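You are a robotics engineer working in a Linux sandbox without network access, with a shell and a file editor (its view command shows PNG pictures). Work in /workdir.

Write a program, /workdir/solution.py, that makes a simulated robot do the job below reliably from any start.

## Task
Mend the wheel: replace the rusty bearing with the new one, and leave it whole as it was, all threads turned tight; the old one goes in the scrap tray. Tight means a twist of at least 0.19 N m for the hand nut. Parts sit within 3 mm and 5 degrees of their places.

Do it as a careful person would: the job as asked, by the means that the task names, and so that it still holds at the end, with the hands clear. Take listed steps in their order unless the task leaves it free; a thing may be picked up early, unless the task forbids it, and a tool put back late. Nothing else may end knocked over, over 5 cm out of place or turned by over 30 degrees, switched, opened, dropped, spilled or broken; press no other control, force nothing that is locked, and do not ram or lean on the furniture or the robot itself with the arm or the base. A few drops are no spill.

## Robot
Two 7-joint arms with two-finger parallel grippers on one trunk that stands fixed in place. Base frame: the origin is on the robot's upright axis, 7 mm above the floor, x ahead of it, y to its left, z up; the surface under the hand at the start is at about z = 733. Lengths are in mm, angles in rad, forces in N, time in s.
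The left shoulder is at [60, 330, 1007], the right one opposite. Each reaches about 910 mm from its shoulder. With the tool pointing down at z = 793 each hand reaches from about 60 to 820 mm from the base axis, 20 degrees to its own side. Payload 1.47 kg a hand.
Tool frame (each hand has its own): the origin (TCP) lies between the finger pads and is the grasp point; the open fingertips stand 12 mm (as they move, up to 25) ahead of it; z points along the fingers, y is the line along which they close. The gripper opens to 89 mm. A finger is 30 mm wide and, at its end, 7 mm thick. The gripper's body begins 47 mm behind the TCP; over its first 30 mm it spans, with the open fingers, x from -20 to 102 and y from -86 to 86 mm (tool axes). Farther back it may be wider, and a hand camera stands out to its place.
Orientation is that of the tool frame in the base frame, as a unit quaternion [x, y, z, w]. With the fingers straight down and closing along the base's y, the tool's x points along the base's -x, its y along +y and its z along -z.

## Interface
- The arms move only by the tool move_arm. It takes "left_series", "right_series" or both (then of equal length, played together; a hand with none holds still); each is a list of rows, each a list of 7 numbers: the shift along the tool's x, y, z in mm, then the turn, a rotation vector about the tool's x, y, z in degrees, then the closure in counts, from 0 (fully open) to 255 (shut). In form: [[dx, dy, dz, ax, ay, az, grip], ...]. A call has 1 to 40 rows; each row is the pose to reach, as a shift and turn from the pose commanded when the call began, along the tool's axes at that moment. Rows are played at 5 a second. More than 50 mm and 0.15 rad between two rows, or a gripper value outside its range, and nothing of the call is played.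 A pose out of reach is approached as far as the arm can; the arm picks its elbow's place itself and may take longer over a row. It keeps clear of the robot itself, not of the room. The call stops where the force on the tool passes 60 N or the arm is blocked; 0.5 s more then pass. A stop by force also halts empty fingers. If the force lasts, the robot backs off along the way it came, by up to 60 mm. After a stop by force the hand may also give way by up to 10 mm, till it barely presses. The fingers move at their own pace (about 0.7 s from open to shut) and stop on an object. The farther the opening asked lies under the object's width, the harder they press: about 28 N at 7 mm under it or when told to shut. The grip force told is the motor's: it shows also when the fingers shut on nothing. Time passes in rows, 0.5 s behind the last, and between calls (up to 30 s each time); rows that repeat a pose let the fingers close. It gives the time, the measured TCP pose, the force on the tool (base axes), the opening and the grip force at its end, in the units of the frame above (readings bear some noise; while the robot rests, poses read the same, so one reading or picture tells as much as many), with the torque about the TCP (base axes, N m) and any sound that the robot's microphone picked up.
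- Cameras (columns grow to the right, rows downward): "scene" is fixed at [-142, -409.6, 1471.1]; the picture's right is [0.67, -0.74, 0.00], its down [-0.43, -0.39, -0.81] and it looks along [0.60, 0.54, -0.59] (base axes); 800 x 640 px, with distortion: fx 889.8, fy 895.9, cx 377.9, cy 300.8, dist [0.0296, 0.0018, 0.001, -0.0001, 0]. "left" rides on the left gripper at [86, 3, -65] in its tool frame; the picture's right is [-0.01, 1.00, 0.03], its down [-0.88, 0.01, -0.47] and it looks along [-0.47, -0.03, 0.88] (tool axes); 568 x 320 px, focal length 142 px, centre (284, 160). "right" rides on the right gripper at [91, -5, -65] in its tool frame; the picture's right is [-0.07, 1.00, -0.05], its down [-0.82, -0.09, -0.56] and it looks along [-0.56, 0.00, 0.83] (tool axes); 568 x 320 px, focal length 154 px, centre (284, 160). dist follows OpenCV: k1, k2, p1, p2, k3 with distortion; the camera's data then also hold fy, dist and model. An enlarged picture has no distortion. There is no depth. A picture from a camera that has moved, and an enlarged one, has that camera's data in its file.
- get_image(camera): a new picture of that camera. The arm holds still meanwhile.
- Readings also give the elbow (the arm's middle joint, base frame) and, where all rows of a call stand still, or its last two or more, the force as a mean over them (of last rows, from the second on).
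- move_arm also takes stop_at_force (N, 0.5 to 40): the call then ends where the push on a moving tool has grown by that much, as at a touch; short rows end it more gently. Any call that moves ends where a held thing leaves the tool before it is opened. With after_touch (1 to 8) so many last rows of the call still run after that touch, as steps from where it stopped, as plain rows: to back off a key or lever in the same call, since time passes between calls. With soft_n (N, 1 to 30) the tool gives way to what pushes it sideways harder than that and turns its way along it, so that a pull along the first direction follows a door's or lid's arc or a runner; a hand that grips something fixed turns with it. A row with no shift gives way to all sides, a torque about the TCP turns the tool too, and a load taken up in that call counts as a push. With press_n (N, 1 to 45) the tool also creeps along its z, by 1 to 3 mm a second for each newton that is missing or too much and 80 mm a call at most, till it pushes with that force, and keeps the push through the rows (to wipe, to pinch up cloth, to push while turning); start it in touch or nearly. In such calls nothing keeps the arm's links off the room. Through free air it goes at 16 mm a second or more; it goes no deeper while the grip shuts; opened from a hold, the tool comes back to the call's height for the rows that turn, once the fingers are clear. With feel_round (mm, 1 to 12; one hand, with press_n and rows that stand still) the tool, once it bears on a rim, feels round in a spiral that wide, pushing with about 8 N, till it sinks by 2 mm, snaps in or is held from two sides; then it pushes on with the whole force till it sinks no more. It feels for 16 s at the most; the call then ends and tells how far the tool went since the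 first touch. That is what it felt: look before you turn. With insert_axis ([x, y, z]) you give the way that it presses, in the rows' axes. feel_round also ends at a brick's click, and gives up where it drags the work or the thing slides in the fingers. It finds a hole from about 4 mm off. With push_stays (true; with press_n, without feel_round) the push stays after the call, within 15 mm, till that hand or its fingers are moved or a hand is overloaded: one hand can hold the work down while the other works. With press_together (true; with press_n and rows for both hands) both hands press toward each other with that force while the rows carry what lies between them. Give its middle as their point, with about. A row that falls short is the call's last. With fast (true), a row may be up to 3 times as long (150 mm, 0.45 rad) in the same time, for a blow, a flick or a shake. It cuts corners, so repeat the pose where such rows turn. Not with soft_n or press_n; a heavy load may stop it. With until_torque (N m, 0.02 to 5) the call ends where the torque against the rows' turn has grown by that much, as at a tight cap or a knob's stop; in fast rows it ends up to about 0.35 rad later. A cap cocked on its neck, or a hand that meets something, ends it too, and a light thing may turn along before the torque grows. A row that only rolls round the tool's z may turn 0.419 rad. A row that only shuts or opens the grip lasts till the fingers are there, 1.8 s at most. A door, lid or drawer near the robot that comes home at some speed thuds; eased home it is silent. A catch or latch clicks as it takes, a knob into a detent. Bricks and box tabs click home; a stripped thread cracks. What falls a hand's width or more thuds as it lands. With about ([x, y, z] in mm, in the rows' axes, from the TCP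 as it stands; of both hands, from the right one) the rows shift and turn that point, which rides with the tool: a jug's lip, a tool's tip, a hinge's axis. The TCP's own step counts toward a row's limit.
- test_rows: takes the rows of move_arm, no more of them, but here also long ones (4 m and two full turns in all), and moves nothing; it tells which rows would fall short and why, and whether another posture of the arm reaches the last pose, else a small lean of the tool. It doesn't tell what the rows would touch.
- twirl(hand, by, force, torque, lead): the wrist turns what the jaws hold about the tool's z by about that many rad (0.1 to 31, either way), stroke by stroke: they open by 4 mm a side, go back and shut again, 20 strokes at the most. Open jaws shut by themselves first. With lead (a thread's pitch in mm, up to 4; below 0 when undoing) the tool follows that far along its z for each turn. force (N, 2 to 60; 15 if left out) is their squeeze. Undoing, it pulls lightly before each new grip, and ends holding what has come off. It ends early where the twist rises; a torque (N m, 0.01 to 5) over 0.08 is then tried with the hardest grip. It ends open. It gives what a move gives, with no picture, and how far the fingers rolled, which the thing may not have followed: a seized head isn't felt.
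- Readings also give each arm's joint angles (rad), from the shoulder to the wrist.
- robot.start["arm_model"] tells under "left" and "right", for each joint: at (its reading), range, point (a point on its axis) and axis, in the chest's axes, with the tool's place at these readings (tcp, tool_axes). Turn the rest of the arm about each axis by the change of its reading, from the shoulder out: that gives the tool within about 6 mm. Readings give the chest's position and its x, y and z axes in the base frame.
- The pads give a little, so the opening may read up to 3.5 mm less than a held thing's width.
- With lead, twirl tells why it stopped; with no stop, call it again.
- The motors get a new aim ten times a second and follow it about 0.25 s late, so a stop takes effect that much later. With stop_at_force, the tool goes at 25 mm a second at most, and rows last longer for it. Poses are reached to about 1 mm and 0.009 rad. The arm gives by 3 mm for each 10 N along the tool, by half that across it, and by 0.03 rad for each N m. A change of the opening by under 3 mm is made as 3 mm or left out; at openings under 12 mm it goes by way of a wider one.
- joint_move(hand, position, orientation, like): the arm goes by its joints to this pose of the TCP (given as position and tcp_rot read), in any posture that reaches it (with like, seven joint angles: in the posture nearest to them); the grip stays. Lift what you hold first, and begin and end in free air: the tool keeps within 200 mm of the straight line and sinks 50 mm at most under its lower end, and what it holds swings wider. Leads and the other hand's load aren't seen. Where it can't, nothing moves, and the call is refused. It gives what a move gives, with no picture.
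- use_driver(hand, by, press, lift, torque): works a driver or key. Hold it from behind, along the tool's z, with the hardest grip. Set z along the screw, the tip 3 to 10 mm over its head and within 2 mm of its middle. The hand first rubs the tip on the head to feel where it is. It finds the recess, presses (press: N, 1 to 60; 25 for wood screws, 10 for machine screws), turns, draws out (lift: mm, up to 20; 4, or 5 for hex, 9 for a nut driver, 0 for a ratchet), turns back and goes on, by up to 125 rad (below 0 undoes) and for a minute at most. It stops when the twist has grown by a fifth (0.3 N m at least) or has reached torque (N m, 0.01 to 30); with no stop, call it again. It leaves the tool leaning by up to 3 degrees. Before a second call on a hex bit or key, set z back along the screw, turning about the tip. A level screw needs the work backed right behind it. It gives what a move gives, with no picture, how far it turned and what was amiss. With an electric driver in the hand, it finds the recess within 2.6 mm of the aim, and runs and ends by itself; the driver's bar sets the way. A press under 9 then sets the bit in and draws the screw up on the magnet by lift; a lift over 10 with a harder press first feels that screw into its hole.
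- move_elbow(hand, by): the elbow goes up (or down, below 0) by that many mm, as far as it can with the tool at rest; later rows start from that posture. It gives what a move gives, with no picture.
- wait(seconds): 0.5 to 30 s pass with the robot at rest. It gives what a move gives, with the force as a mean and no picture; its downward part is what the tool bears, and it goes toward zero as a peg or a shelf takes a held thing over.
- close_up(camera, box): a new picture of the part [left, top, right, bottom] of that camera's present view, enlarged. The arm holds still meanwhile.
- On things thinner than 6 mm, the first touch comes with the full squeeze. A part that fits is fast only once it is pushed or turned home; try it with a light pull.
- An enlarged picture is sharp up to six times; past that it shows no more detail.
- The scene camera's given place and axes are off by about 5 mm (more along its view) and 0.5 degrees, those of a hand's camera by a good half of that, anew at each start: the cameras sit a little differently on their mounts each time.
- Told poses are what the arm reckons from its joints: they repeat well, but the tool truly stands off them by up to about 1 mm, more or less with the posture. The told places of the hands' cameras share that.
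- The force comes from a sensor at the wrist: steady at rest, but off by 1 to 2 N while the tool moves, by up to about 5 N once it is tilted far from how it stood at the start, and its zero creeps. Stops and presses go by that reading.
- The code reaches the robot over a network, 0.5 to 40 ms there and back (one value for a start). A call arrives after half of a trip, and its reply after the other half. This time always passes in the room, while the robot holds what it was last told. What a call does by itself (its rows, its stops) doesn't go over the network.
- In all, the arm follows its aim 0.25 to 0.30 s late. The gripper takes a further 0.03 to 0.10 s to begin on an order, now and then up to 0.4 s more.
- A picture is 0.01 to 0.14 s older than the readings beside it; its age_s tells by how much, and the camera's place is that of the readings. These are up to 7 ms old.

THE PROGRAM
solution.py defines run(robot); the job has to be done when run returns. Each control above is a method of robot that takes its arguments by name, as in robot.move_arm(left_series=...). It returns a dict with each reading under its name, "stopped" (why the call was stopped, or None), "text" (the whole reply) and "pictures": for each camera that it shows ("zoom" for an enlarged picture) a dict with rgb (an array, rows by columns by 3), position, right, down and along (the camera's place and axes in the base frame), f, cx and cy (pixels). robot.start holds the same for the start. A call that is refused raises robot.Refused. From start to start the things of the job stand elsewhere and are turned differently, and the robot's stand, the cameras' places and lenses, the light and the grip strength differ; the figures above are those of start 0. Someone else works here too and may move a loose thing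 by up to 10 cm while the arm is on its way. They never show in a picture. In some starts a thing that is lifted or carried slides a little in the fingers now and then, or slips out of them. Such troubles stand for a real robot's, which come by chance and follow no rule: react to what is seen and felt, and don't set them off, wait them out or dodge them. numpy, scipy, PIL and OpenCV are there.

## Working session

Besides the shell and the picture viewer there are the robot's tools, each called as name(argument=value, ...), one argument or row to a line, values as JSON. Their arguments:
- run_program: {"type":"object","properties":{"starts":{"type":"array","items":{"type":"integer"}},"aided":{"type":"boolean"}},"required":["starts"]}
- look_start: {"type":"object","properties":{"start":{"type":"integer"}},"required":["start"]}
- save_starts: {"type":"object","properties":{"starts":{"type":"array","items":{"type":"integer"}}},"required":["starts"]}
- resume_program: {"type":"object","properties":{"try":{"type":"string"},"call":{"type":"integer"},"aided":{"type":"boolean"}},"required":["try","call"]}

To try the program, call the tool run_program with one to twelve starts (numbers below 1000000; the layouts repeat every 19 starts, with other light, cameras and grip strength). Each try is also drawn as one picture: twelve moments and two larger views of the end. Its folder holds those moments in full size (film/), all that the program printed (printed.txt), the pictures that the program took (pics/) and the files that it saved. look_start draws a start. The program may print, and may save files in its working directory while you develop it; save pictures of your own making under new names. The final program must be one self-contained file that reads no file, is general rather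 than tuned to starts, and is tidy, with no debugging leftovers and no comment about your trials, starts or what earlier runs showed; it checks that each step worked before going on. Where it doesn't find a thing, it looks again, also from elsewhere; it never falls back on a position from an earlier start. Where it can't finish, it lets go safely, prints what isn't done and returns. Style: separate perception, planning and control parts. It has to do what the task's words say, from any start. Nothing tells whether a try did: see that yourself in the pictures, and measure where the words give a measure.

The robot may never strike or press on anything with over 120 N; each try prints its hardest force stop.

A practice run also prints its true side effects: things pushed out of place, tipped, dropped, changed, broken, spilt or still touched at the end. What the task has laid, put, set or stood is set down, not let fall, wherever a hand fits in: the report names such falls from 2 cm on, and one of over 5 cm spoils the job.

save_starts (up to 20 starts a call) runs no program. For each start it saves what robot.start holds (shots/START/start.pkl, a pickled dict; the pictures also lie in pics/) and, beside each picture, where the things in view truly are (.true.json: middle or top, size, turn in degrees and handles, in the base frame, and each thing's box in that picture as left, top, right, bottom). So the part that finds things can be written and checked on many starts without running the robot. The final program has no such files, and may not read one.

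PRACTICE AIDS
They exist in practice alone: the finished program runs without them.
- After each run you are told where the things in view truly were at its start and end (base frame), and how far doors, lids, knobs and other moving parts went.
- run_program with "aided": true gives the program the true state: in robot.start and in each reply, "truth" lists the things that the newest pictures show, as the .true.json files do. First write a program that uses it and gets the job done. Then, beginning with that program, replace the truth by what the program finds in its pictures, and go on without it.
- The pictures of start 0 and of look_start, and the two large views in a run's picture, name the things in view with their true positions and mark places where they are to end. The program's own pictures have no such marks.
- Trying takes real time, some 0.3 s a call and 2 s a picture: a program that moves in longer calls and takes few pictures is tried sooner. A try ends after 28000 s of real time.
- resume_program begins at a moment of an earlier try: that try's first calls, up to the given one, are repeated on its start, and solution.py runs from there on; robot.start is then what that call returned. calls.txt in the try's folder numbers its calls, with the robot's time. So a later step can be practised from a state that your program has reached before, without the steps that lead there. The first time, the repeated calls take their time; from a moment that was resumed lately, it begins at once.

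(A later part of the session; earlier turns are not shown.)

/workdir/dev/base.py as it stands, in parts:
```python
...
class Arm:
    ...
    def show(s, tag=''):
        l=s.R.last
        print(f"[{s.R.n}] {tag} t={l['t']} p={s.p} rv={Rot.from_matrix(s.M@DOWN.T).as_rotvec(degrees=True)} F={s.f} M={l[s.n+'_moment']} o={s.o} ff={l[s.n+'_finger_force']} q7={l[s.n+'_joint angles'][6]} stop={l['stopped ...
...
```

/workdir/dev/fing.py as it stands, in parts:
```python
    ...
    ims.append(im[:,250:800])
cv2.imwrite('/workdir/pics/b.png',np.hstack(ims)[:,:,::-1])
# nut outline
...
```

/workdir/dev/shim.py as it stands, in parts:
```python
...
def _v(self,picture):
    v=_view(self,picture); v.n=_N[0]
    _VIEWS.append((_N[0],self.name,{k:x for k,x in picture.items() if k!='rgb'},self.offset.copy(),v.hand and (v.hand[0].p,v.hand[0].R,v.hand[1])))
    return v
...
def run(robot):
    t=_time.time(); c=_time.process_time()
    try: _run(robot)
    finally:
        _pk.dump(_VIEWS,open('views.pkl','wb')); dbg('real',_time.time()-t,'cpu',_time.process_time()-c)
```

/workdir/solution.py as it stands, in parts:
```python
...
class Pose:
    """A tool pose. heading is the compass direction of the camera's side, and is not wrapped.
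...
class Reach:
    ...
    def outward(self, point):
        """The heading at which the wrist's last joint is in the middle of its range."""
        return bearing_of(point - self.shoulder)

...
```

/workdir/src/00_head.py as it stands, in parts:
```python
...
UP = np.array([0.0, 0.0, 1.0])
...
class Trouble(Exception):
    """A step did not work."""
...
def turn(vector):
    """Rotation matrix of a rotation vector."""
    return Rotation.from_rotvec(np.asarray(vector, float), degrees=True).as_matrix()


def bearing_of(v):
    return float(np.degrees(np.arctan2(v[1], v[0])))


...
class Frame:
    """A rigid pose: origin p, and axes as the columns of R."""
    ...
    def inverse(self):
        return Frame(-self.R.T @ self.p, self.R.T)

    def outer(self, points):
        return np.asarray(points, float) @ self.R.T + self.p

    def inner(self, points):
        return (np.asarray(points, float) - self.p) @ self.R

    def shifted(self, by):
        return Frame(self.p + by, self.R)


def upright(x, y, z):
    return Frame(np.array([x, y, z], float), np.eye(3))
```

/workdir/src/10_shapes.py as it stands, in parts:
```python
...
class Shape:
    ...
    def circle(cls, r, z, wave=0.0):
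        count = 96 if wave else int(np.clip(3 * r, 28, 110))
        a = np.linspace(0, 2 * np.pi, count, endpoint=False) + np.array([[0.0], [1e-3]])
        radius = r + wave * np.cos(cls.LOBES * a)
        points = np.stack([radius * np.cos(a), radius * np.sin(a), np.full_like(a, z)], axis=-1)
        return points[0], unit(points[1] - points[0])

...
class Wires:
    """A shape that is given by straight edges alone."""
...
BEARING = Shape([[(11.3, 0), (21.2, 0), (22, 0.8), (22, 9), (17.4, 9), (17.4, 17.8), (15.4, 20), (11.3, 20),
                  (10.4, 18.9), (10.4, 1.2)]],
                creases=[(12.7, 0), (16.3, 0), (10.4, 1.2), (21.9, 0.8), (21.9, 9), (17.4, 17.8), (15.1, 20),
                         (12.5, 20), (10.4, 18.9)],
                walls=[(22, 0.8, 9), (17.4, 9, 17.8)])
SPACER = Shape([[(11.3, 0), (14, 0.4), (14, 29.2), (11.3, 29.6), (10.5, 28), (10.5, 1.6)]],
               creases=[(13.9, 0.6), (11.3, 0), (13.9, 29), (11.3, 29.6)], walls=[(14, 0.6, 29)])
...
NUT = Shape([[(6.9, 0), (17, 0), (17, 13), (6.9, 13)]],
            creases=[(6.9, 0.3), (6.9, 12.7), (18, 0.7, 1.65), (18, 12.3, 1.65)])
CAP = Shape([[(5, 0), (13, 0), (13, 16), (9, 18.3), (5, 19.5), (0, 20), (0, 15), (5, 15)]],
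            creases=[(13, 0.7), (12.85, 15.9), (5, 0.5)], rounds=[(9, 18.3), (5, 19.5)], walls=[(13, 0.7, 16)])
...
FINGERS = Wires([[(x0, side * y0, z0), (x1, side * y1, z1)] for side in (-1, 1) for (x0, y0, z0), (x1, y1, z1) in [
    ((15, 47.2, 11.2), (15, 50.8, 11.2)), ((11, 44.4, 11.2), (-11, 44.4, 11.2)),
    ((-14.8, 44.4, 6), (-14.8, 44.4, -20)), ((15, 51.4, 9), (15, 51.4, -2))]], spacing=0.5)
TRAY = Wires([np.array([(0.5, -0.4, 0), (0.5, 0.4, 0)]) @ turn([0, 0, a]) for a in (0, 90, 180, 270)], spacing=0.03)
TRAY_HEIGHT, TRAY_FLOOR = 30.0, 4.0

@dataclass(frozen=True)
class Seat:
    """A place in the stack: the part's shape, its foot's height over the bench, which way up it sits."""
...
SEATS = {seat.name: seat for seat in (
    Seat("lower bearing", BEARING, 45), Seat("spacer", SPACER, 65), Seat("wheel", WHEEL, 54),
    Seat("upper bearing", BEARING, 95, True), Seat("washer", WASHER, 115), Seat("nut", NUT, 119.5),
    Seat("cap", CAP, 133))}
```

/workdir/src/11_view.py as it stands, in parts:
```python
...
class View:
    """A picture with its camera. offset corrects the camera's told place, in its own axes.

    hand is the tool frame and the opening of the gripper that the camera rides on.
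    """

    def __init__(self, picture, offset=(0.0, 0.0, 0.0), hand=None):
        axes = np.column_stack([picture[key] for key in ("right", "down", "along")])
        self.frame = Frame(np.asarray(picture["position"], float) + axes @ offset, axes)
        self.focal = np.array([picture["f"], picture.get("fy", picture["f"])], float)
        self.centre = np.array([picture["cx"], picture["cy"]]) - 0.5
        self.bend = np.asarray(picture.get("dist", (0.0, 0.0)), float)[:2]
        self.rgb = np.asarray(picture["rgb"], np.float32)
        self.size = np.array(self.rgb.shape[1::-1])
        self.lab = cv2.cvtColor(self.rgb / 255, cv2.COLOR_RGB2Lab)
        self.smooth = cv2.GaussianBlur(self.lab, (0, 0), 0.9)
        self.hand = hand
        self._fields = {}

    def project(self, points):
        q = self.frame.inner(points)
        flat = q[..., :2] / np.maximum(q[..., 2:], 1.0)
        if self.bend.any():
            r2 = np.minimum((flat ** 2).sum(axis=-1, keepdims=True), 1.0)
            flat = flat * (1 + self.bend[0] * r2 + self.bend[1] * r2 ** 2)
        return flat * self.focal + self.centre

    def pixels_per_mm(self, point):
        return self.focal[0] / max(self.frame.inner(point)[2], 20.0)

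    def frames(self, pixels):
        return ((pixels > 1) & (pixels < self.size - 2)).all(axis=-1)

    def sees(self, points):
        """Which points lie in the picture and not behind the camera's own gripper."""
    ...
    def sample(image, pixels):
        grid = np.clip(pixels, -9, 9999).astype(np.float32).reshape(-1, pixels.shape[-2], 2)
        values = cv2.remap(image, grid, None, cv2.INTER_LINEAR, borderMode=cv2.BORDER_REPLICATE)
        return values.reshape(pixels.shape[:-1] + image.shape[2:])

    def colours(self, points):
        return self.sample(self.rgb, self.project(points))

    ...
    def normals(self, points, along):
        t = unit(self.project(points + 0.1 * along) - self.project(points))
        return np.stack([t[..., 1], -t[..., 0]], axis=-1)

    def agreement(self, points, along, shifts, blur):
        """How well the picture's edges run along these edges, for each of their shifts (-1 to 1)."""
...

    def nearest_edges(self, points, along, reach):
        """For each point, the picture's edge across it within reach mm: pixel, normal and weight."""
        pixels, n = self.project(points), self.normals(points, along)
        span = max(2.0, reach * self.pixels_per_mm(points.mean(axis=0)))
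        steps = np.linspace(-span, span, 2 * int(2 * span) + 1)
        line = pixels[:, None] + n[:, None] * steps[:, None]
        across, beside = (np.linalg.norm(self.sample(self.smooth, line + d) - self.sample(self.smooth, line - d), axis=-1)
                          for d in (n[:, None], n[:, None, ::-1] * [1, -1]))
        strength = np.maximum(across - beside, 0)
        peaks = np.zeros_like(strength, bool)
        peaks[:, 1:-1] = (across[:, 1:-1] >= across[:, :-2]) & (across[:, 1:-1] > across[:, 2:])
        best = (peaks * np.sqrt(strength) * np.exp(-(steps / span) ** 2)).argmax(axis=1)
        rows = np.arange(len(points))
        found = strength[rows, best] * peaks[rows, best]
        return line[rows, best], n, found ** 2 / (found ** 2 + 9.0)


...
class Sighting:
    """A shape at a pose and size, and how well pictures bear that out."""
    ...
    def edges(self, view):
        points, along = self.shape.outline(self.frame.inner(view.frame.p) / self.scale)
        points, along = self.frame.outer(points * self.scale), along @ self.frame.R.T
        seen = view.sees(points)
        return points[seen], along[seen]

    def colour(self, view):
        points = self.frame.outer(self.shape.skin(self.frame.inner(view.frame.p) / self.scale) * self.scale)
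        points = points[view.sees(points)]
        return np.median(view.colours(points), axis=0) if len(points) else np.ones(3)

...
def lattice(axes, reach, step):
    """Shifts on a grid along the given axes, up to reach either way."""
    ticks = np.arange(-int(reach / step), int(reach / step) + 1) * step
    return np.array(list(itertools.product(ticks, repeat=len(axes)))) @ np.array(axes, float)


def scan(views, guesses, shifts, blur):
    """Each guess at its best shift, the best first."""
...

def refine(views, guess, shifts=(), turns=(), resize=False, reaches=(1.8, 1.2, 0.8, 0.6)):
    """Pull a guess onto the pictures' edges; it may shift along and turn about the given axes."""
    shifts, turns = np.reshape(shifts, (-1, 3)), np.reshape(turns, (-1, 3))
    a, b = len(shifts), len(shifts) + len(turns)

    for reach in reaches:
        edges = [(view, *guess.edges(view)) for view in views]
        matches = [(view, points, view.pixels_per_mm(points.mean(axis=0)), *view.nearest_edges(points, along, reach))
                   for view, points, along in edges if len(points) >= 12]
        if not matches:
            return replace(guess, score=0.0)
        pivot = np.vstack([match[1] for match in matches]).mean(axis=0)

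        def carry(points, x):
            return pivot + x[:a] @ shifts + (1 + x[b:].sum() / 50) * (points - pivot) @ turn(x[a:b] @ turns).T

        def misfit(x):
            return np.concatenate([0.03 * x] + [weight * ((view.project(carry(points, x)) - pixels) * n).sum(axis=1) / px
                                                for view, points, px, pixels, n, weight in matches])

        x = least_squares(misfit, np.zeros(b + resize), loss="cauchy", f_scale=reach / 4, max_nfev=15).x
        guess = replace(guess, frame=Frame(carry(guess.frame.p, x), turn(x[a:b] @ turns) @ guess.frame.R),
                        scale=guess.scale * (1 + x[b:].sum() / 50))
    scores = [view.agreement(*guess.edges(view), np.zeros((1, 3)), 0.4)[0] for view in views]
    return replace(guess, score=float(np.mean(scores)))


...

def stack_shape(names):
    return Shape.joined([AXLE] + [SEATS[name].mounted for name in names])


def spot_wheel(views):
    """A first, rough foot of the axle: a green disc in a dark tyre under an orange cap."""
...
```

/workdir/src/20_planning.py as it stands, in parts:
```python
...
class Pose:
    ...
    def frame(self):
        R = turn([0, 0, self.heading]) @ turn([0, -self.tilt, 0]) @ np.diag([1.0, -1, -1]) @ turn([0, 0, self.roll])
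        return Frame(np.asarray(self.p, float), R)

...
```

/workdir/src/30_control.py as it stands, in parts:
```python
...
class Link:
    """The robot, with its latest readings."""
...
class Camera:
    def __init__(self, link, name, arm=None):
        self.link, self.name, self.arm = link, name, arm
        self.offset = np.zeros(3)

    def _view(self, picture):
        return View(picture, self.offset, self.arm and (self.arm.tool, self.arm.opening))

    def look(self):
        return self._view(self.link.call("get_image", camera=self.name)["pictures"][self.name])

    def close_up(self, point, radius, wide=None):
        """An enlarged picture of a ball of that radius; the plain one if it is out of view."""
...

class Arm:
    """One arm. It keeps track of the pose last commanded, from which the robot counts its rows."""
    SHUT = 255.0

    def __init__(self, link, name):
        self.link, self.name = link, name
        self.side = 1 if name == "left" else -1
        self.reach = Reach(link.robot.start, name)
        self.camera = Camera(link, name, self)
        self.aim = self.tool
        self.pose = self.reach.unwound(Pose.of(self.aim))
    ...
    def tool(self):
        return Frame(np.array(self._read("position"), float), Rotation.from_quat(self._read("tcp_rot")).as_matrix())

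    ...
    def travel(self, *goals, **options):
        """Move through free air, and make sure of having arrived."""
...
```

```bash
cd /workdir && cat > dev/lib.py <<'E'
import glob,pickle,re,json,os,sys,time
for f in sorted(glob.glob('/workdir/src/[0-2]*.py')): exec(compile(open(f).read(),f,'exec'))
np.set_printoptions(precision=2,suppress=True,linewidth=170)
class Run:
    def __init__(s,name):
        s.d=f'/workdir/runs/{name}/'; s.meta=pickle.load(open(s.d+'views.pkl','rb'))
        fs=[f for f in sorted(glob.glob(s.d+'pics/*.json'),key=lambda f:int(os.path.basename(f).split('_')[0])) if 'true' not in f and not os.path.basename(f).startswith('000')]
        s.files={}; j=0
        for m in s.meta:
            while True:
                c=json.load(open(fs[j])); j+=1
                if np.allclose(c['position'],m[2]['position']) and c['f']==m[2]['f'] and c['cx']==m[2]['cx']: break
            s.files[m[0]]=fs[j-1][:-5]+'.png'
        s.by={m[0]:m for m in s.meta}
    def view(s,n):
        n,cam,pic,off,hand=s.by[n]
        v=View(dict(pic,rgb=cv2.imread(s.files[n])[:,:,::-1]),off,hand and (Frame(hand[0],hand[1]),hand[2])); v.cam=cam; v.n=n; return v
def draw(v,*ss,h=320,label=''):
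    im=np.ascontiguousarray(v.rgb[:,:,::-1]).astype(np.uint8)
    for s,col in zip(ss,[(0,255,0),(0,0,255),(255,0,255),(255,255,0)]*9):
        if s is None: continue
        for u in v.project(s.edges(v)[0]): cv2.circle(im,tuple((u*4).round().astype(int)),3,col,-1,cv2.LINE_AA,2)
    im=cv2.resize(im,(int(im.shape[1]*h/im.shape[0]),h),interpolation=cv2.INTER_AREA)
    cv2.putText(im,f"{getattr(v,'n','')} {label}",(3,14),0,0.5,(0,255,255),1); return im
def mont(ims,cols,out='/workdir/pics/b.png'):
    H=max(i.shape[0] for i in ims); ims=[np.pad(i,((0,H-i.shape[0]),(0,0),(0,0))) for i in ims]
    rows=[np.hstack(ims[i:i+cols]) for i in range(0,len(ims),cols)]; W=max(r.shape[1] for r in rows)
    cv2.imwrite(out,np.vstack([np.pad(r,((0,0),(0,W-r.shape[1]),(0,0))) for r in rows]))
E
cat > dev/t1.py <<'E'
exec(open('/workdir/dev/lib.py').read())
TR={0:(492,56,733,148),1:(505,116,732,146),2:(613,7,741,141),3:(613,33,732,144),4:(542,52,746,148),6:(690,72,742,145),8:(501,9,737,143),9:(525,94,742,149),10:(558,-26,741,145),13:(476,-59,749,140)}
ims=[]
shape=stack_shape(SEATS)
for s,t in TR.items():
    R=Run(f'009_start{s}'); V=[R.view(m[0]) for m in R.meta]
    foot=spot_wheel(V[4:7]); t0=time.time()
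    far=[V[11],V[16]]
    g=scan(far,[Sighting(shape,upright(*foot),k) for k in (.9,.95,1.0)],lattice(np.eye(3),30,3),1.6)[0]
    g=refine(far,g,np.eye(3),resize=True,reaches=(4,2.5,1.5,1.2))
    print(s,'far',g.frame.p-t[:3],round(g.scale*150-t[3],1),round(g.score,2),round(time.time()-t0,1))
    for cam in('left','right'):
        near=[v for v in V[17:] if v.cam==cam][1::2]
        if not near: continue
        h=refine(near,g,np.eye(3),resize=True,reaches=(3,1.8,1.2,.8,.6))
        each=[refine([v],h,np.eye(3)) for v in near]
        print('    ',cam,h.frame.p-t[:3],round(h.scale*150-t[3],1),round(h.score,2),*[(e.frame.p-h.frame.p)@v.hand[0].R for e,v in zip(each,near)])
        if cam=='left' and s in(0,2,13): ims+= [draw(far[0],g),draw(near[0],h)]
mont(ims,2)
E
python3 dev/t1.py
```

```text
0 far [ 1.66 -0.68 -2.71] 1.5 0.68 2.0
     left [-0.17 -0.38 -1.32] 0.4 0.86 [0.01 0.04 0.29] [-0.1  -0.02  0.04] [ 0.01  0.18 -0.26]
     right [-0.32 -0.2   1.71] -1.0 0.86 [ 0.1  0.  -0.2] [-0.06  0.19 -0.19] [-0.    0.21  0.37]
1 far [-0.95 -0.29 -3.9 ] 0.6 0.64 2.0
     left [-0.12  0.4   1.81] -1.4 0.86 [ 0.12 -0.01 -0.01] [-0.05 -0.07 -0.14] [-0.05  0.09  0.08]
     right [ 0.13  0.1  -0.27] 0.3 0.85 [ 0.06  0.09 -0.18] [-0.12  0.16  0.13] [-0.02  0.13  0.06]
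2 far [-1.63  0.23  1.49] -0.2 0.87 2.3
     left [-0.39 -0.45  1.53] -0.6 0.87 [-0.06 -0.06 -0.47] [ 0.14  0.24 -0.17] [ 0.18 -0.12  0.77]
     right [0.12 0.6  1.81] -0.4 0.85 [ 0.07 -0.01 -0.1 ] [-0.58 -0.27  1.02] [ 0.07  0.04 -0.23]
3 far [-0.1   0.26 -0.04] -0.2 0.76 2.6
     left [1.05 0.06 0.44] -0.1 0.73 [0.43 1.55 0.27] [-0.15  0.12  0.15] [ 0.29  0.37 -0.35]
     right [ 1.26 -0.55  1.63] -0.4 0.85 [ 0.08 -0.01  0.48] [ 0.26 -0.68 -0.21] [-0.08  0.05 -0.44]
4 far [-1.52  1.94  1.03] -0.6 0.86 2.4
     left [ 0.22 -0.64  2.08] -1.3 0.82 [ 0.13 -0.31 -0.07] [-0.12 -0.29  0.02] [-0.07 -0.98  0.2 ]
     right [-0.17  0.39 -0.03] -0.1 0.84 [ 0.11 -0.67  0.05] [ 0.03 -0.35  0.09] [ 0.12 -0.52  0.54]
6 far [-1.49 -1.12  0.58] 0.7 0.84 2.4
     left [-0.18  0.78  1.12] 0.5 0.85 [ 0.05  0.04 -0.37] [ 0.43  0.43 -0.57] [-0.13  0.11  0.48]
8 far [ 0.07 -0.7  -0.95] 0.6 0.84 2.0
     left [-0.51 -0.27  0.51] -0.4 0.88 [-0.07 -0.01  0.12] [-0.01 -0.04  0.12] [ 0.19 -0.12 -0.33]
     right [-0.14  1.11  1.11] -0.8 0.78 [ 0.52  0.29 -0.64] [ 0.08  1.21 -0.79] [-0.09  0.12  0.07]
9 far [-1.39 -0.72 -0.45] 0.0 0.85 2.2
     left [-0.4  -0.39 -0.28] 0.3 0.87 [-0.14  0.08  0.04] [ 0.28  0.1  -0.34] [-0.1  -0.05  0.23]
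     right [-0.33 -0.5  -0.17] -0.1 0.88 [ 0.08  0.18 -0.18] [-0.13  0.3   0.18] [ 0.04  0.25 -0.01]
10 far [-1.65  1.21 -3.57] 1.1 0.78 2.6
     left [-0.76  1.45  1.44] -1.1 0.85 [-0.11  0.09  0.17] [ 0.55  0.11 -0.45] [-0.03  0.02 -0.01]
     right [-0.15 -0.2   1.31] -0.7 0.84 [ 0.22 -0.37  0.02] [-0.01 -0.28 -0.2 ] [ 0.01 -0.11 -0.02]
13 far [ 0.05  1.36 -1.45] 0.9 0.71 2.4
     left [-0.07  0.61 -0.52] -1.3 0.83 [-0.06  0.07  0.01] [ 0.39  0.18 -0.42] [-0.02  0.02  0.14]
     right [-0.64 -0.18 -0.07] -0.7 0.86 [-0.   -0.19  0.03] [ 0.08 -0.4   0.13] [ 0.01 -0.42  0.18]
```

```bash
cd /workdir && cat > dev/t2.py <<'E'
exec(open('/workdir/dev/lib.py').read())
TR={0:(492,56,733,148),1:(505,116,732,146),2:(613,7,741,141),3:(613,33,732,144),4:(542,52,746,148),6:(690,72,742,145),8:(501,9,737,143),9:(525,94,742,149),10:(558,-26,741,145),13:(476,-59,749,140)}
ims=[]
for s in (2,4,6):
    t=TR[s];R=Run(f'009_start{s}'); V=[R.view(m[0]) for m in R.meta]
    X,Y=np.meshgrid(np.arange(1000,150,-2.5),np.arange(500,-450,-2.5),indexing='ij'); P=np.dstack([X,Y,X*0+t[2]])
    for v in (V[7],V[12],V[19],V[-1]):
        im=v.colours(P)*v.sees(P)[...,None]; ims.append(im[:,:,::-1].astype(np.uint8))
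mont(ims,4)
# finger wires
sys.path.insert(0,'/workdir/dev'); import calib
x=np.load('/workdir/dev/x.npy')
st=pickle.load(open('/workdir/shots/5/start.pkl','rb')); c=st['pictures']['left']
mt=Frame(np.array(st['left_position']),Rotation.from_quat(st['left_tcp_rot']).as_matrix()).inverse()@Frame(c['position'],np.column_stack([c['right'],c['down'],c['along']]))
for i in range(4):
  for sg in(-1,1):
    v=View(calib.V(f'v_fing{i}_{sg}').c); tool=v.frame@mt.inverse(); v.frame=v.frame@Frame(x[:3],turn(x[3:6])); o=[]
    for (a,b),d in zip([((15, 47.2, 11.2), (15, 50.8, 11.2)), ((11, 44.4, 11.2), (-11, 44.4, 11.2)),((-14.8, 44.4, 6), (-14.8, 44.4, -20)), ((15, 51.4, 9), (15, 51.4, -2))],[2,2,0,1]):
        W=Wires([[np.array(a)*[1,sg,1],np.array(b)*[1,sg,1]]],.2)
        r=refine([v],Sighting(W,tool,1),[tool.R[:,d]],reaches=(.8,.5)); o.append(tool.inner(r.frame.p)[d]*(sg if d==1 else 1))
    print(i,sg,np.array(o))
E
python3 dev/t2.py
```

```text
0 -1 [-0.41  0.02 -0.19  0.26]
0 1 [-0.4  -0.06  0.03  0.48]
1 -1 [-0.4   0.04 -0.17  0.25]
1 1 [-0.4  -0.02  0.01  0.47]
2 -1 [-0.42  0.07 -0.28  0.24]
2 1 [-0.38 -0.1   0.1   0.51]
3 -1 [-0.4  -0.   -0.17  0.27]
3 1 [-0.12  0.01  0.01  0.51]
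```

View /workdir/pics/b.png

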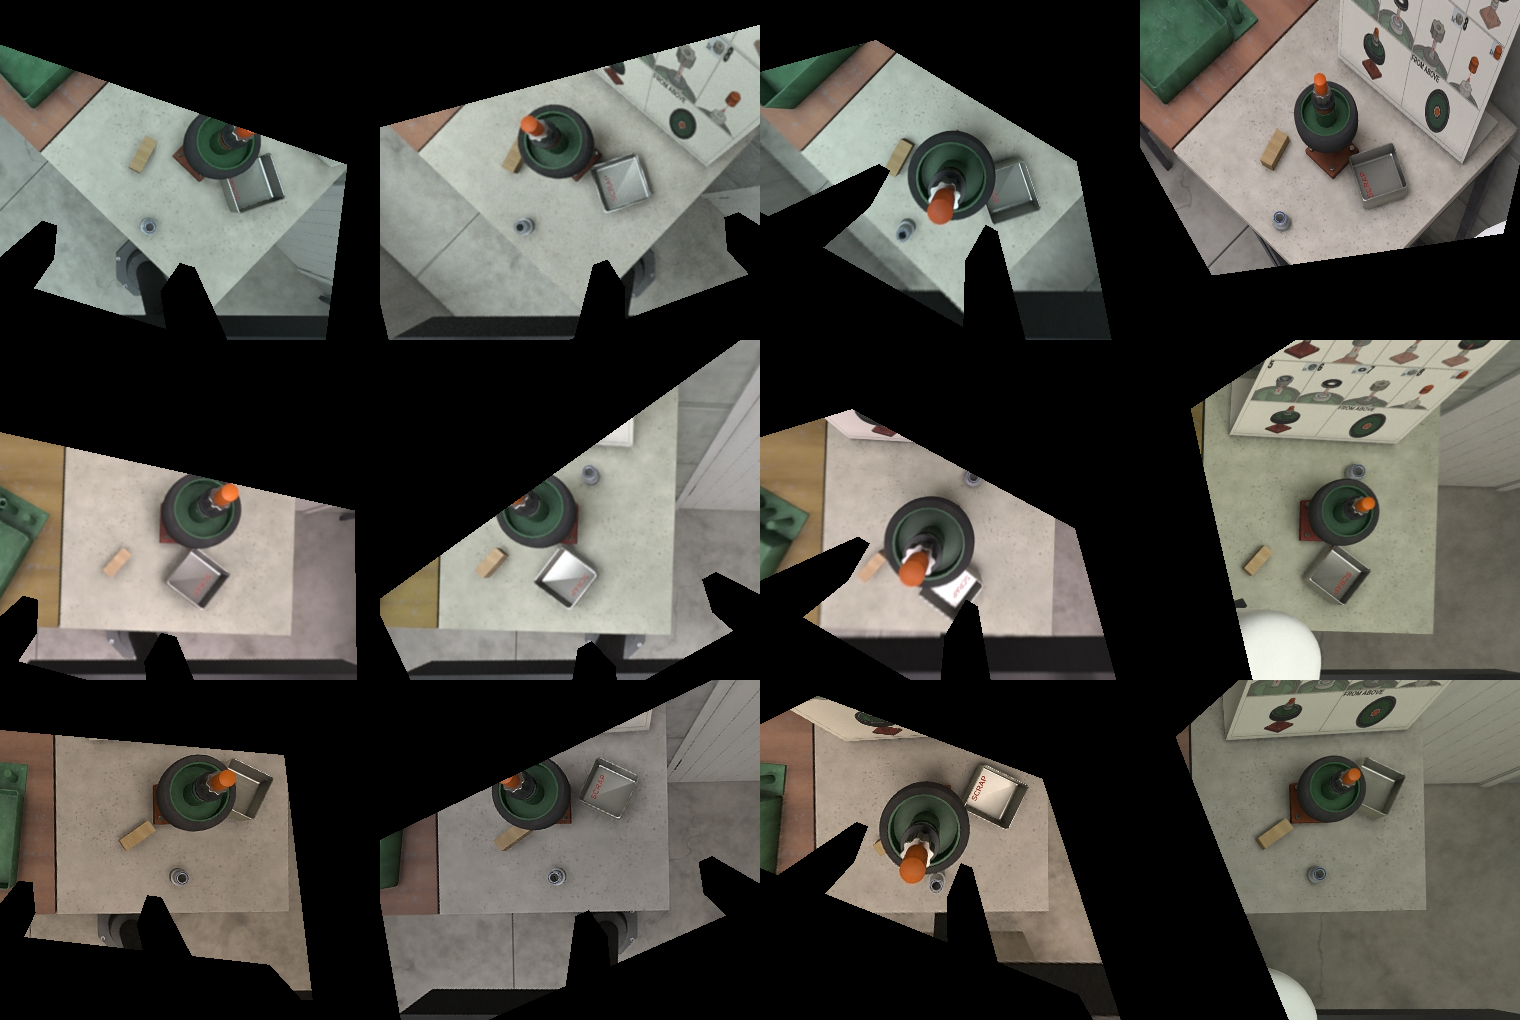

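```bash
cd /workdir && python3 - <<'E'
s=open('src/10_shapes.py').read()
s=s.replace("((15, 47.2, 11.2), (15, 50.8, 11.2))","((15, 47.2, 10.8), (15, 50.8, 10.8))").replace("((-14.8, 44.4, 6), (-14.8, 44.4, -20)), ((15, 51.4, 9), (15, 51.4, -2))","((-14.9, 44.4, 6), (-14.9, 44.4, -20)), ((15, 51.75, 9), (15, 51.75, -2))")
s=s.replace("spacing=0.03)","spacing=0.06)")
open('src/10_shapes.py','w').write(s)
s=open('src/11_view.py').read()
s=s.replace('''offset corrects the camera's told place, in its own axes.''','''mount is the camera's true pose in its told one.''')
s=s.replace("def __init__(self, picture, offset=(0.0, 0.0, 0.0), hand=None):","def __init__(self, picture, mount=upright(0, 0, 0), hand=None):")
s=s.replace('''        self.frame = Frame(np.asarray(picture["position"], float) + axes @ offset, axes)
''','''        self.told = Frame(np.asarray(picture["position"], float), axes)
        self.frame = self.told @ mount
''')
a=s.index("    def nearest_edges"); b=s.index("@dataclass(frozen=True)\nclass Sighting")
s=s[:a]+'''
class Match:
    """A shape's edge points, each paired with the picture's edge that lies within reach mm across it."""

    def __init__(self, view, points, along, reach):
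        self.view, self.points = view, points
        self.pixels_per_mm = view.pixels_per_mm(points.mean(axis=0))
        self.normals = view.normals(points, along)
        span = max(2.0, reach * self.pixels_per_mm)
        steps = np.linspace(-span, span, 2 * int(2 * span) + 1)
        n = self.normals[:, None]
        line = view.project(points)[:, None] + n * steps[:, None]
        across, beside = (np.linalg.norm(view.sample(view.smooth, line + d) - view.sample(view.smooth, line - d), axis=-1)
                          for d in (n, n[..., ::-1] * [1, -1]))
        peaks = np.zeros(across.shape, bool)
        peaks[:, 1:-1] = (across[:, 1:-1] >= across[:, :-2]) & (across[:, 1:-1] > across[:, 2:])
        strength = np.maximum(across - beside, 0) * peaks
        best = np.arange(len(points)), (np.sqrt(strength) * np.exp(-(steps / span) ** 2)).argmax(axis=1)
        self.pixels, self.weights = line[best], strength[best] ** 2 / (strength[best] ** 2 + 9.0)

    @staticmethod
    def all_in(views, guess, reach):
        edges = [(view, *guess.edges(view)) for view in views]
        return [Match(view, points, along, reach) for view, points, along in edges if len(points) >= 12]

    def misfit(self, points):
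        return self.weights * ((self.view.project(points) - self.pixels) * self.normals).sum(axis=1) / self.pixels_per_mm


'''+s[b:]
a=s.index("def refine("); b=s.index("def stack_shape")
s=s[:a]+'''def scored(views, guess):
    scores = [view.agreement(*guess.edges(view), np.zeros((1, 3)), 0.4)[0] for view in views]
    return replace(guess, score=float(np.mean(scores)))


def refine(views, guess, shifts=(), turns=(), resize=False, reaches=(1.8, 1.2, 0.8, 0.6)):
    """Pull a guess onto the pictures' edges; it may shift along and turn about the given axes."""
    shifts, turns = np.reshape(shifts, (-1, 3)), np.reshape(turns, (-1, 3))
    a, b = len(shifts), len(shifts) + len(turns)
    for reach in reaches:
        matches = Match.all_in(views, guess, reach)
        if not matches:
            break
        origin = guess.frame.p

        def carry(points, x):
            return origin + x[:a] @ shifts + (1 + x[b:].sum() / 50) * (points - origin) @ turn(x[a:b] @ turns).T

        def misfit(x):
            return np.concatenate([0.03 * x] + [match.misfit(carry(match.points, x)) for match in matches])

        x = least_squares(misfit, np.zeros(b + resize), loss="cauchy", f_scale=reach / 4, max_nfev=15).x
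        guess = replace(guess, frame=Frame(carry(origin, x), turn(x[a:b] @ turns) @ guess.frame.R),
                        scale=guess.scale * (1 + x[b:].sum() / 50))
    return scored(views, guess)


def mount_from_fingers(views):
    """The error of a hand camera's told place, from where its own open fingers show."""
    tool = views[0].hand[0]
    guess = scan(views, [Sighting(FINGERS, tool, 1.0)], lattice(np.eye(3), 9, 1.2), 0.7)[0]
    fingers = refine(views, guess, np.eye(3), reaches=(1.0, 0.7, 0.5))
    if fingers.score < 0.6:
        raise Trouble("the fingers do not show against what is behind them")
    return views[0].told.inverse() @ views[0].frame.shifted(tool.p - fingers.frame.p)


def mount_from_stack(finger_views, stack_views, stack, mount):
    """A hand camera's whole pose error, fitted together with the place and size of the stack."""
    fingers = Sighting(FINGERS, finger_views[0].hand[0], 1.0)

    def remount(x):
        for view in finger_views + stack_views:
            view.frame = view.told @ Frame(x[:3], turn(x[3:6]))
        return replace(stack, frame=upright(x[6], x[7], stack.frame.p[2]), scale=x[8] / 100)

    x = np.array([*mount.p, 0, 0, 0, *stack.frame.p[:2], 100 * stack.scale])
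    for reach in (1.8, 1.2, 0.8, 0.6):
        before = remount(x)
        on_fingers, on_stack = Match.all_in(finger_views, fingers, 0.6), Match.all_in(stack_views, before, reach)

        def misfit(x):
            now = remount(x)
            return np.concatenate([0.5 * x[3:6]] + [match.misfit(match.points) for match in on_fingers] + [
                match.misfit(now.frame.p + (match.points - before.frame.p) * now.scale / before.scale)
                for match in on_stack])

        x = least_squares(misfit, x, loss="soft_l1", f_scale=reach / 6, max_nfev=20).x
    return Frame(x[:3], turn(x[3:6])), scored(stack_views, remount(x))


'''+s[b:]
s=s.replace("        seen = view.sees(points)\n        return points[seen], along[seen]","        seen = view.frames(view.project(points)) if self.shape is FINGERS else view.sees(points)\n        return points[seen], along[seen]")
open('src/11_view.py','w').write(s)
s=open('dev/lib.py').read()
s=s.replace("[:,:,::-1]),off,hand","[:,:,::-1]),Frame(*off) if isinstance(off,tuple) else upright(*off),hand")
open('dev/lib.py','w').write(s)
s=open('dev/shim.py').read()
s=s.replace("self.offset.copy()","(self.mount.p,self.mount.R)")
open('dev/shim.py','w').write(s)
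E
cat > src/12_bench.py <<'E'
# ======================================================================================
# Perception: the bench and what lies on it
# ======================================================================================

FLAT = np.eye(3)[:2]


def stands_out(colours, usable, cell):
    """Which cells of a top view differ from the bench's speckled surface."""
    logs = np.log(cv2.GaussianBlur(colours, (0, 0), 2.2 / cell) + 6)
    tones = np.dstack([logs.mean(axis=2), logs[..., 0] - logs[..., 2], logs[..., 1] - logs.mean(axis=2)])
    u, v = np.meshgrid(*(np.linspace(-1, 1, n) for n in usable.shape), indexing="ij")
    terms = np.dstack([np.ones_like(u), u, v, u * u, u * v, v * v])
    limits = np.array([0.24, 0.11, 0.06])
    odd = (np.abs(tones - np.median(tones[usable], axis=0)) / limits).max(axis=2)
    for _ in range(3):
        plain = usable & (odd < 0.6)
        odd = (np.abs(tones - terms @ np.linalg.lstsq(terms[plain], tones[plain], rcond=None)[0]) / limits).max(axis=2)
    return ndimage.binary_opening((odd > 1) & usable, np.ones((3, 3)))


class Bench:
    """The bench top: its height, its outline as far back as the leaflet, and where it is covered."""
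    CELL, SPAN = 2.5, 520.0

    def __init__(self, views, foot):
        self.foot = np.array(foot, float)
        ticks = np.arange(-self.SPAN, self.SPAN + 1, self.CELL)
        self.offsets = np.dstack([*np.meshgrid(ticks, ticks, indexing="ij"), np.zeros((len(ticks),) * 2)])
        self.sides = self._find_sides(views)
        self.covered = None
        self.update(views)

    @property
    def z(self):
        return self.foot[2]

    @property
    def cells(self):
        return self.foot + self.offsets

    def lookup(self, grid, points):
        index = np.clip(np.round((points - self.foot + self.SPAN) / self.CELL), 0, len(grid) - 1).astype(int)
        return grid[index[..., 0], index[..., 1]]

    def depth_inside(self, points):
        return np.min([distance - (points - self.foot) @ normal for normal, distance in self.sides], axis=0)

    def _find_sides(self, views):
        """Left, front, right and leaflet side: straight edges that fall together in all top views."""
        slopes = []
        for view in views:
            seen = ndimage.binary_erosion(view.sees(self.cells), iterations=4)
            seen &= np.linalg.norm(self.offsets, axis=2) < self.SPAN
            logs = np.log(cv2.GaussianBlur(view.colours(self.cells), (0, 0), 1.2) + 6)
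            tones = np.dstack([logs.mean(axis=2), 3 * (logs[..., 1] - logs[..., 2]), 3 * (logs[..., 1] - logs[..., 0])])
            slopes.append((self.offsets[seen][:, :2], np.stack(np.gradient(tones, axis=(0, 1)), axis=-1)[seen]))
        bins = int(self.SPAN / self.CELL) + 1

        def profile(angle):
            normal = turn([0, 0, angle])[:2, 0]
            tangent = normal[::-1] * [1, -1]
            strengths = []
            for offsets, slope in slopes:
                near = (np.abs(offsets @ tangent) < 200) & (offsets @ normal > 90)
                index = (offsets[near] @ normal / self.CELL).astype(int)
                across, along = slope[near] @ normal, slope[near] @ tangent
                steps = across / np.sqrt((across ** 2 + 4 * along ** 2).sum(axis=1, keepdims=True) + 0.012 ** 2)
                count = np.bincount(index, minlength=bins)
                mean = np.linalg.norm([np.bincount(index, step, bins) for step in steps.T], axis=0) / (count + 15)
                strengths.append(ndimage.maximum_filter1d(mean, 3))
            return np.sort(strengths, axis=0)[-2] + 0.3 * np.mean(strengths, axis=0)

        def side(angle, strength):
            return turn([0, 0, angle])[:, 0], self.CELL * (np.argmax(strength > 0.75 * strength.max()) + 1)

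        def frame_strength(back):
            return sum(profile(back + quarter).max() for quarter in (90, 180, 270))

        back = max(np.arange(-60, 61, 3.0), key=frame_strength)
        back = max(back + np.arange(-2, 2.1, 1.0), key=frame_strength)
        back = max((a for a in back + np.array([-90, 0, 90]) if abs(a) < 75), key=lambda a: self._clutter(slopes, a))
        leaflet = max(back + np.arange(-14, 15, 1.0), key=lambda angle: profile(angle)[:int(320 / self.CELL)].max())
        return [side(angle, profile(angle)) for angle in (back + 90, back + 180, back + 270, leaflet)]

    @staticmethod
    def _clutter(slopes, angle):
        """How much print shows beyond the wheel in that direction."""
        normal = turn([0, 0, angle])[:2, 0]
        busy = [np.linalg.norm(slope[(np.abs(offsets @ (normal[::-1] * [1, -1])) < 150) & (offsets @ normal > 170)
                                     & (offsets @ normal < 330), 0], axis=1) > 0.04 for offsets, slope in slopes]
        return np.concatenate(busy).mean()

    def update(self, views):
        inside = self.depth_inside(self.cells) > 8
        seen = [view.sees(self.cells) & inside for view in views]
        marks = [ndimage.binary_fill_holes(ndimage.binary_dilation(stands_out(view.colours(self.cells), usable, self.CELL),
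                                                                   iterations=2)) & usable
                 for view, usable in zip(views, seen)]
        self.covered = inside & (np.sum(marks, axis=0) >= np.minimum(np.sum(seen, axis=0), 2))

    def is_bare(self, view, spot, radius):
        """Whether nothing lies within radius of a spot, as far as this view shows it."""
        count = 2 * int(1.8 * radius / self.CELL) + 1
        cells = spot + lattice(FLAT, 1.8 * radius, self.CELL).reshape(count, count, 3)
        usable = view.sees(cells) & (self.depth_inside(cells) > 8)
        if usable.mean() < 0.2:
            return True
        marks = stands_out(view.colours(cells), usable, self.CELL) & (np.linalg.norm(cells - spot, axis=2) < radius)
        return marks.sum() * self.CELL ** 2 < 120


def spot_tray(views, places):
    """The likeliest poses of the tray's square rim, with its middle at one of the places."""
    rim = places.mean(axis=0)
    guesses = []
    for size, yaw in itertools.product((101, 109, 117), np.arange(0, 90, 6.0)):
        R = turn([0, 0, yaw])
        points, along = rim + size * TRAY.points @ R.T, TRAY.along @ R.T
        scores = np.mean([view.agreement(points, along, places - rim, 2.2) for view in views], axis=0)
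        guesses.append(Sighting(TRAY, Frame(places[scores.argmax()], R), size, float(scores.max())))
    return sorted(guesses, key=lambda guess: -guess.score)


def lettering(view, tray):
    """The share of the tray's floor that shows its red word."""
    floor = tray.frame.outer(lattice(FLAT, 0.42 * tray.scale, 1.0) - (TRAY_HEIGHT - TRAY_FLOOR) * UP)
    red, green, _ = np.log(view.colours(floor) + 10).T
    return float(np.mean((red - green - np.median(red - green) > 0.25) & view.sees(floor)))


def resting_poses(shape, scale, spot, lying=False):
    """The ways in which a part can rest at a spot: on either end, or else on its side."""
    if lying:
        turns = [turn([0, 0, a]) @ turn([0, 90, 0]) for a in range(0, 360, 15)] if shape in (CAP, SPACER, BEARING) else []
        rise = shape.radius
    else:
        turns = [turn([0, 0, a]) for a in (np.arange(0, 45, 7.5) if shape is NUT else [0])]
        turns += [turn([180, 0, 0])] if shape in (CAP, BEARING) else []
        rise = shape.height / 2
    return [Sighting(shape, Frame(spot + scale * (rise * UP - R[:, 2] * shape.height / 2), R), scale) for R in turns]


def find_resting(view, guesses, reach):
    """The best fit of a part that rests within reach of where the guesses put it."""
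    coarse = reach > 12
    found = scan([view], guesses, lattice(FLAT, reach, 2.0 if coarse else 1.0), 1.1 if coarse else 0.7)[:3]
    if coarse:
        found = scan([view], found, lattice(FLAT, 4, 1.0), 0.7)
    return max((refine([view], guess, FLAT, [UP]) for guess in found), key=lambda sighting: sighting.score)


def warmth(colour):
    """High for rust, brass and the orange cap; about zero for steel and black."""
    return float(np.log((colour[0] + 5) / (colour[2] + 5)))


E
python3 - <<'E'
s=open('/workdir/src/30_control.py').read()
s=s.replace("self.offset = np.zeros(3)","self.mount = upright(0, 0, 0)").replace("View(picture, self.offset,","View(picture, self.mount,")
s=s.replace('''

class Arm:''','''
    def finger_views(self):
        wide = self.look()
        return [self.close_up(self.arm.tool.outer([0, y, -2]), 22, wide) for y in (-46, 46)]


class Arm:''')
open('/workdir/src/30_control.py','w').write(s)
E
cat > dev/e8.py <<'E'
def run(robot):
    link=Link(robot); arms=[Arm(link,'left'),Arm(link,'right')]; scene=Camera(link,'scene')
    views=[scene.look()]+[a.camera.look() for a in arms]
    foot=spot_wheel(views)
    for a in arms:
        p=np.array([foot[0]-130,foot[1]+a.side*200,foot[2]+300])
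        a.travel(Pose(p,a.reach.outward(p),40))
        a.camera.mount=mount_from_fingers(a.camera.finger_views())
    cams=[a.camera for a in arms]+[scene]
    W=[c.look() for c in cams]
    far=[c.close_up(foot+90*UP,100,w) for c,w in zip(cams,W)]
E
cat src/00_head.py src/1*.py src/20*.py src/30*.py dev/e8.py dev/shim.py > solution.py
cat > dev/t3.py <<'E'
exec(open('/workdir/dev/lib.py').read())
TR={0:(492,56,733,148),1:(505,116,732,146),2:(613,7,741,141),3:(613,33,732,144),4:(542,52,746,148),6:(690,72,742,145),8:(501,9,737,143),9:(525,94,742,149),10:(558,-26,741,145),13:(476,-59,749,140)}
ims=[]
def benchim(B,v,tray=None):
    im=(v.colours(B.cells)*v.sees(B.cells)[...,None])[:,:,::-1].astype(np.uint8).copy()
    d=B.depth_inside(B.cells); im[abs(d)<1.5]=(0,255,255); im[B.covered^ndimage.binary_erosion(B.covered)]=(0,0,255)
    if tray:
        for p in tray.frame.outer(TRAY.points*tray.scale): i=((p-B.foot+B.SPAN)/B.CELL).round().astype(int); im[i[0],i[1]]=(0,255,0)
    return im[::-1,::-1][60:380,40:370]
if __name__=='__main__':
  for s,t in TR.items():
    R=Run(f'009_start{s}'); V=[R.view(R.meta[i][0]) for i in (7,12,-1)]; t0=time.time()
    B=Bench(V,t[:3]); t1=time.time()
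    m=(ndimage.uniform_filter(B.covered.astype(float),44)>.25)&(np.linalg.norm(B.offsets,axis=2)>90)
    tr=spot_tray(V,B.cells[::2,::2][m[::2,::2]]+30*UP)[0]
    print(s,[(round(bearing_of(n)),float(d)) for n,d in B.sides],tr.frame.p,tr.scale,round(tr.score,2),round(t1-t0,1),round(time.time()-t1,1))
    ims.append(benchim(B,V[2],tr))
  mont(ims,5)
E
python3 dev/t3.py
```

```text
0 [(89, 280.0), (179, 262.5), (-91, 285.0), (-10, 160.0)] [447. -84. 763.] 109 0.7 2.3 1.3
1 [(84, 282.5), (174, 265.0), (-96, 282.5), (1, 147.5)] [460. -34. 762.] 117 0.41 2.2 1.5
2 [(46, 285.0), (136, 270.0), (-134, 282.5), (-41, 172.5)] [ 538. -108.  771.] 109 0.7 2.2 1.5
3 [(47, 282.5), (137, 262.5), (-133, 282.5), (-29, 142.5)] [518.  98. 762.] 101 0.76 2.2 1.5
4 [(89, 287.5), (179, 265.0), (-91, 280.0), (0, 177.5)] [407.  27. 776.] 101 0.8 2.2 1.6
6 [(91, 282.5), (-179, 265.0), (-89, 285.0), (3, 140.0)] [715. -78. 772.] 101 0.5 2.2 1.4
8 [(93, 280.0), (-177, 265.0), (-87, 285.0), (-11, 97.5)] [ 491. -146.  767.] 101 0.56 2.1 0.8
9 [(93, 280.0), (-177, 262.5), (-87, 282.5), (2, 125.0)] [560. -21. 772.] 101 0.48 2.0 1.2
10 [(90, 285.0), (180, 267.5), (-90, 282.5), (-6, 120.0)] [ 378. -196.  771.] 101 0.76 2.3 1.5
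13 [(86, 287.5), (176, 265.0), (-94, 277.5), (-3, 102.5)] [336. -89. 779.] 109 0.71 2.1 1.4
```

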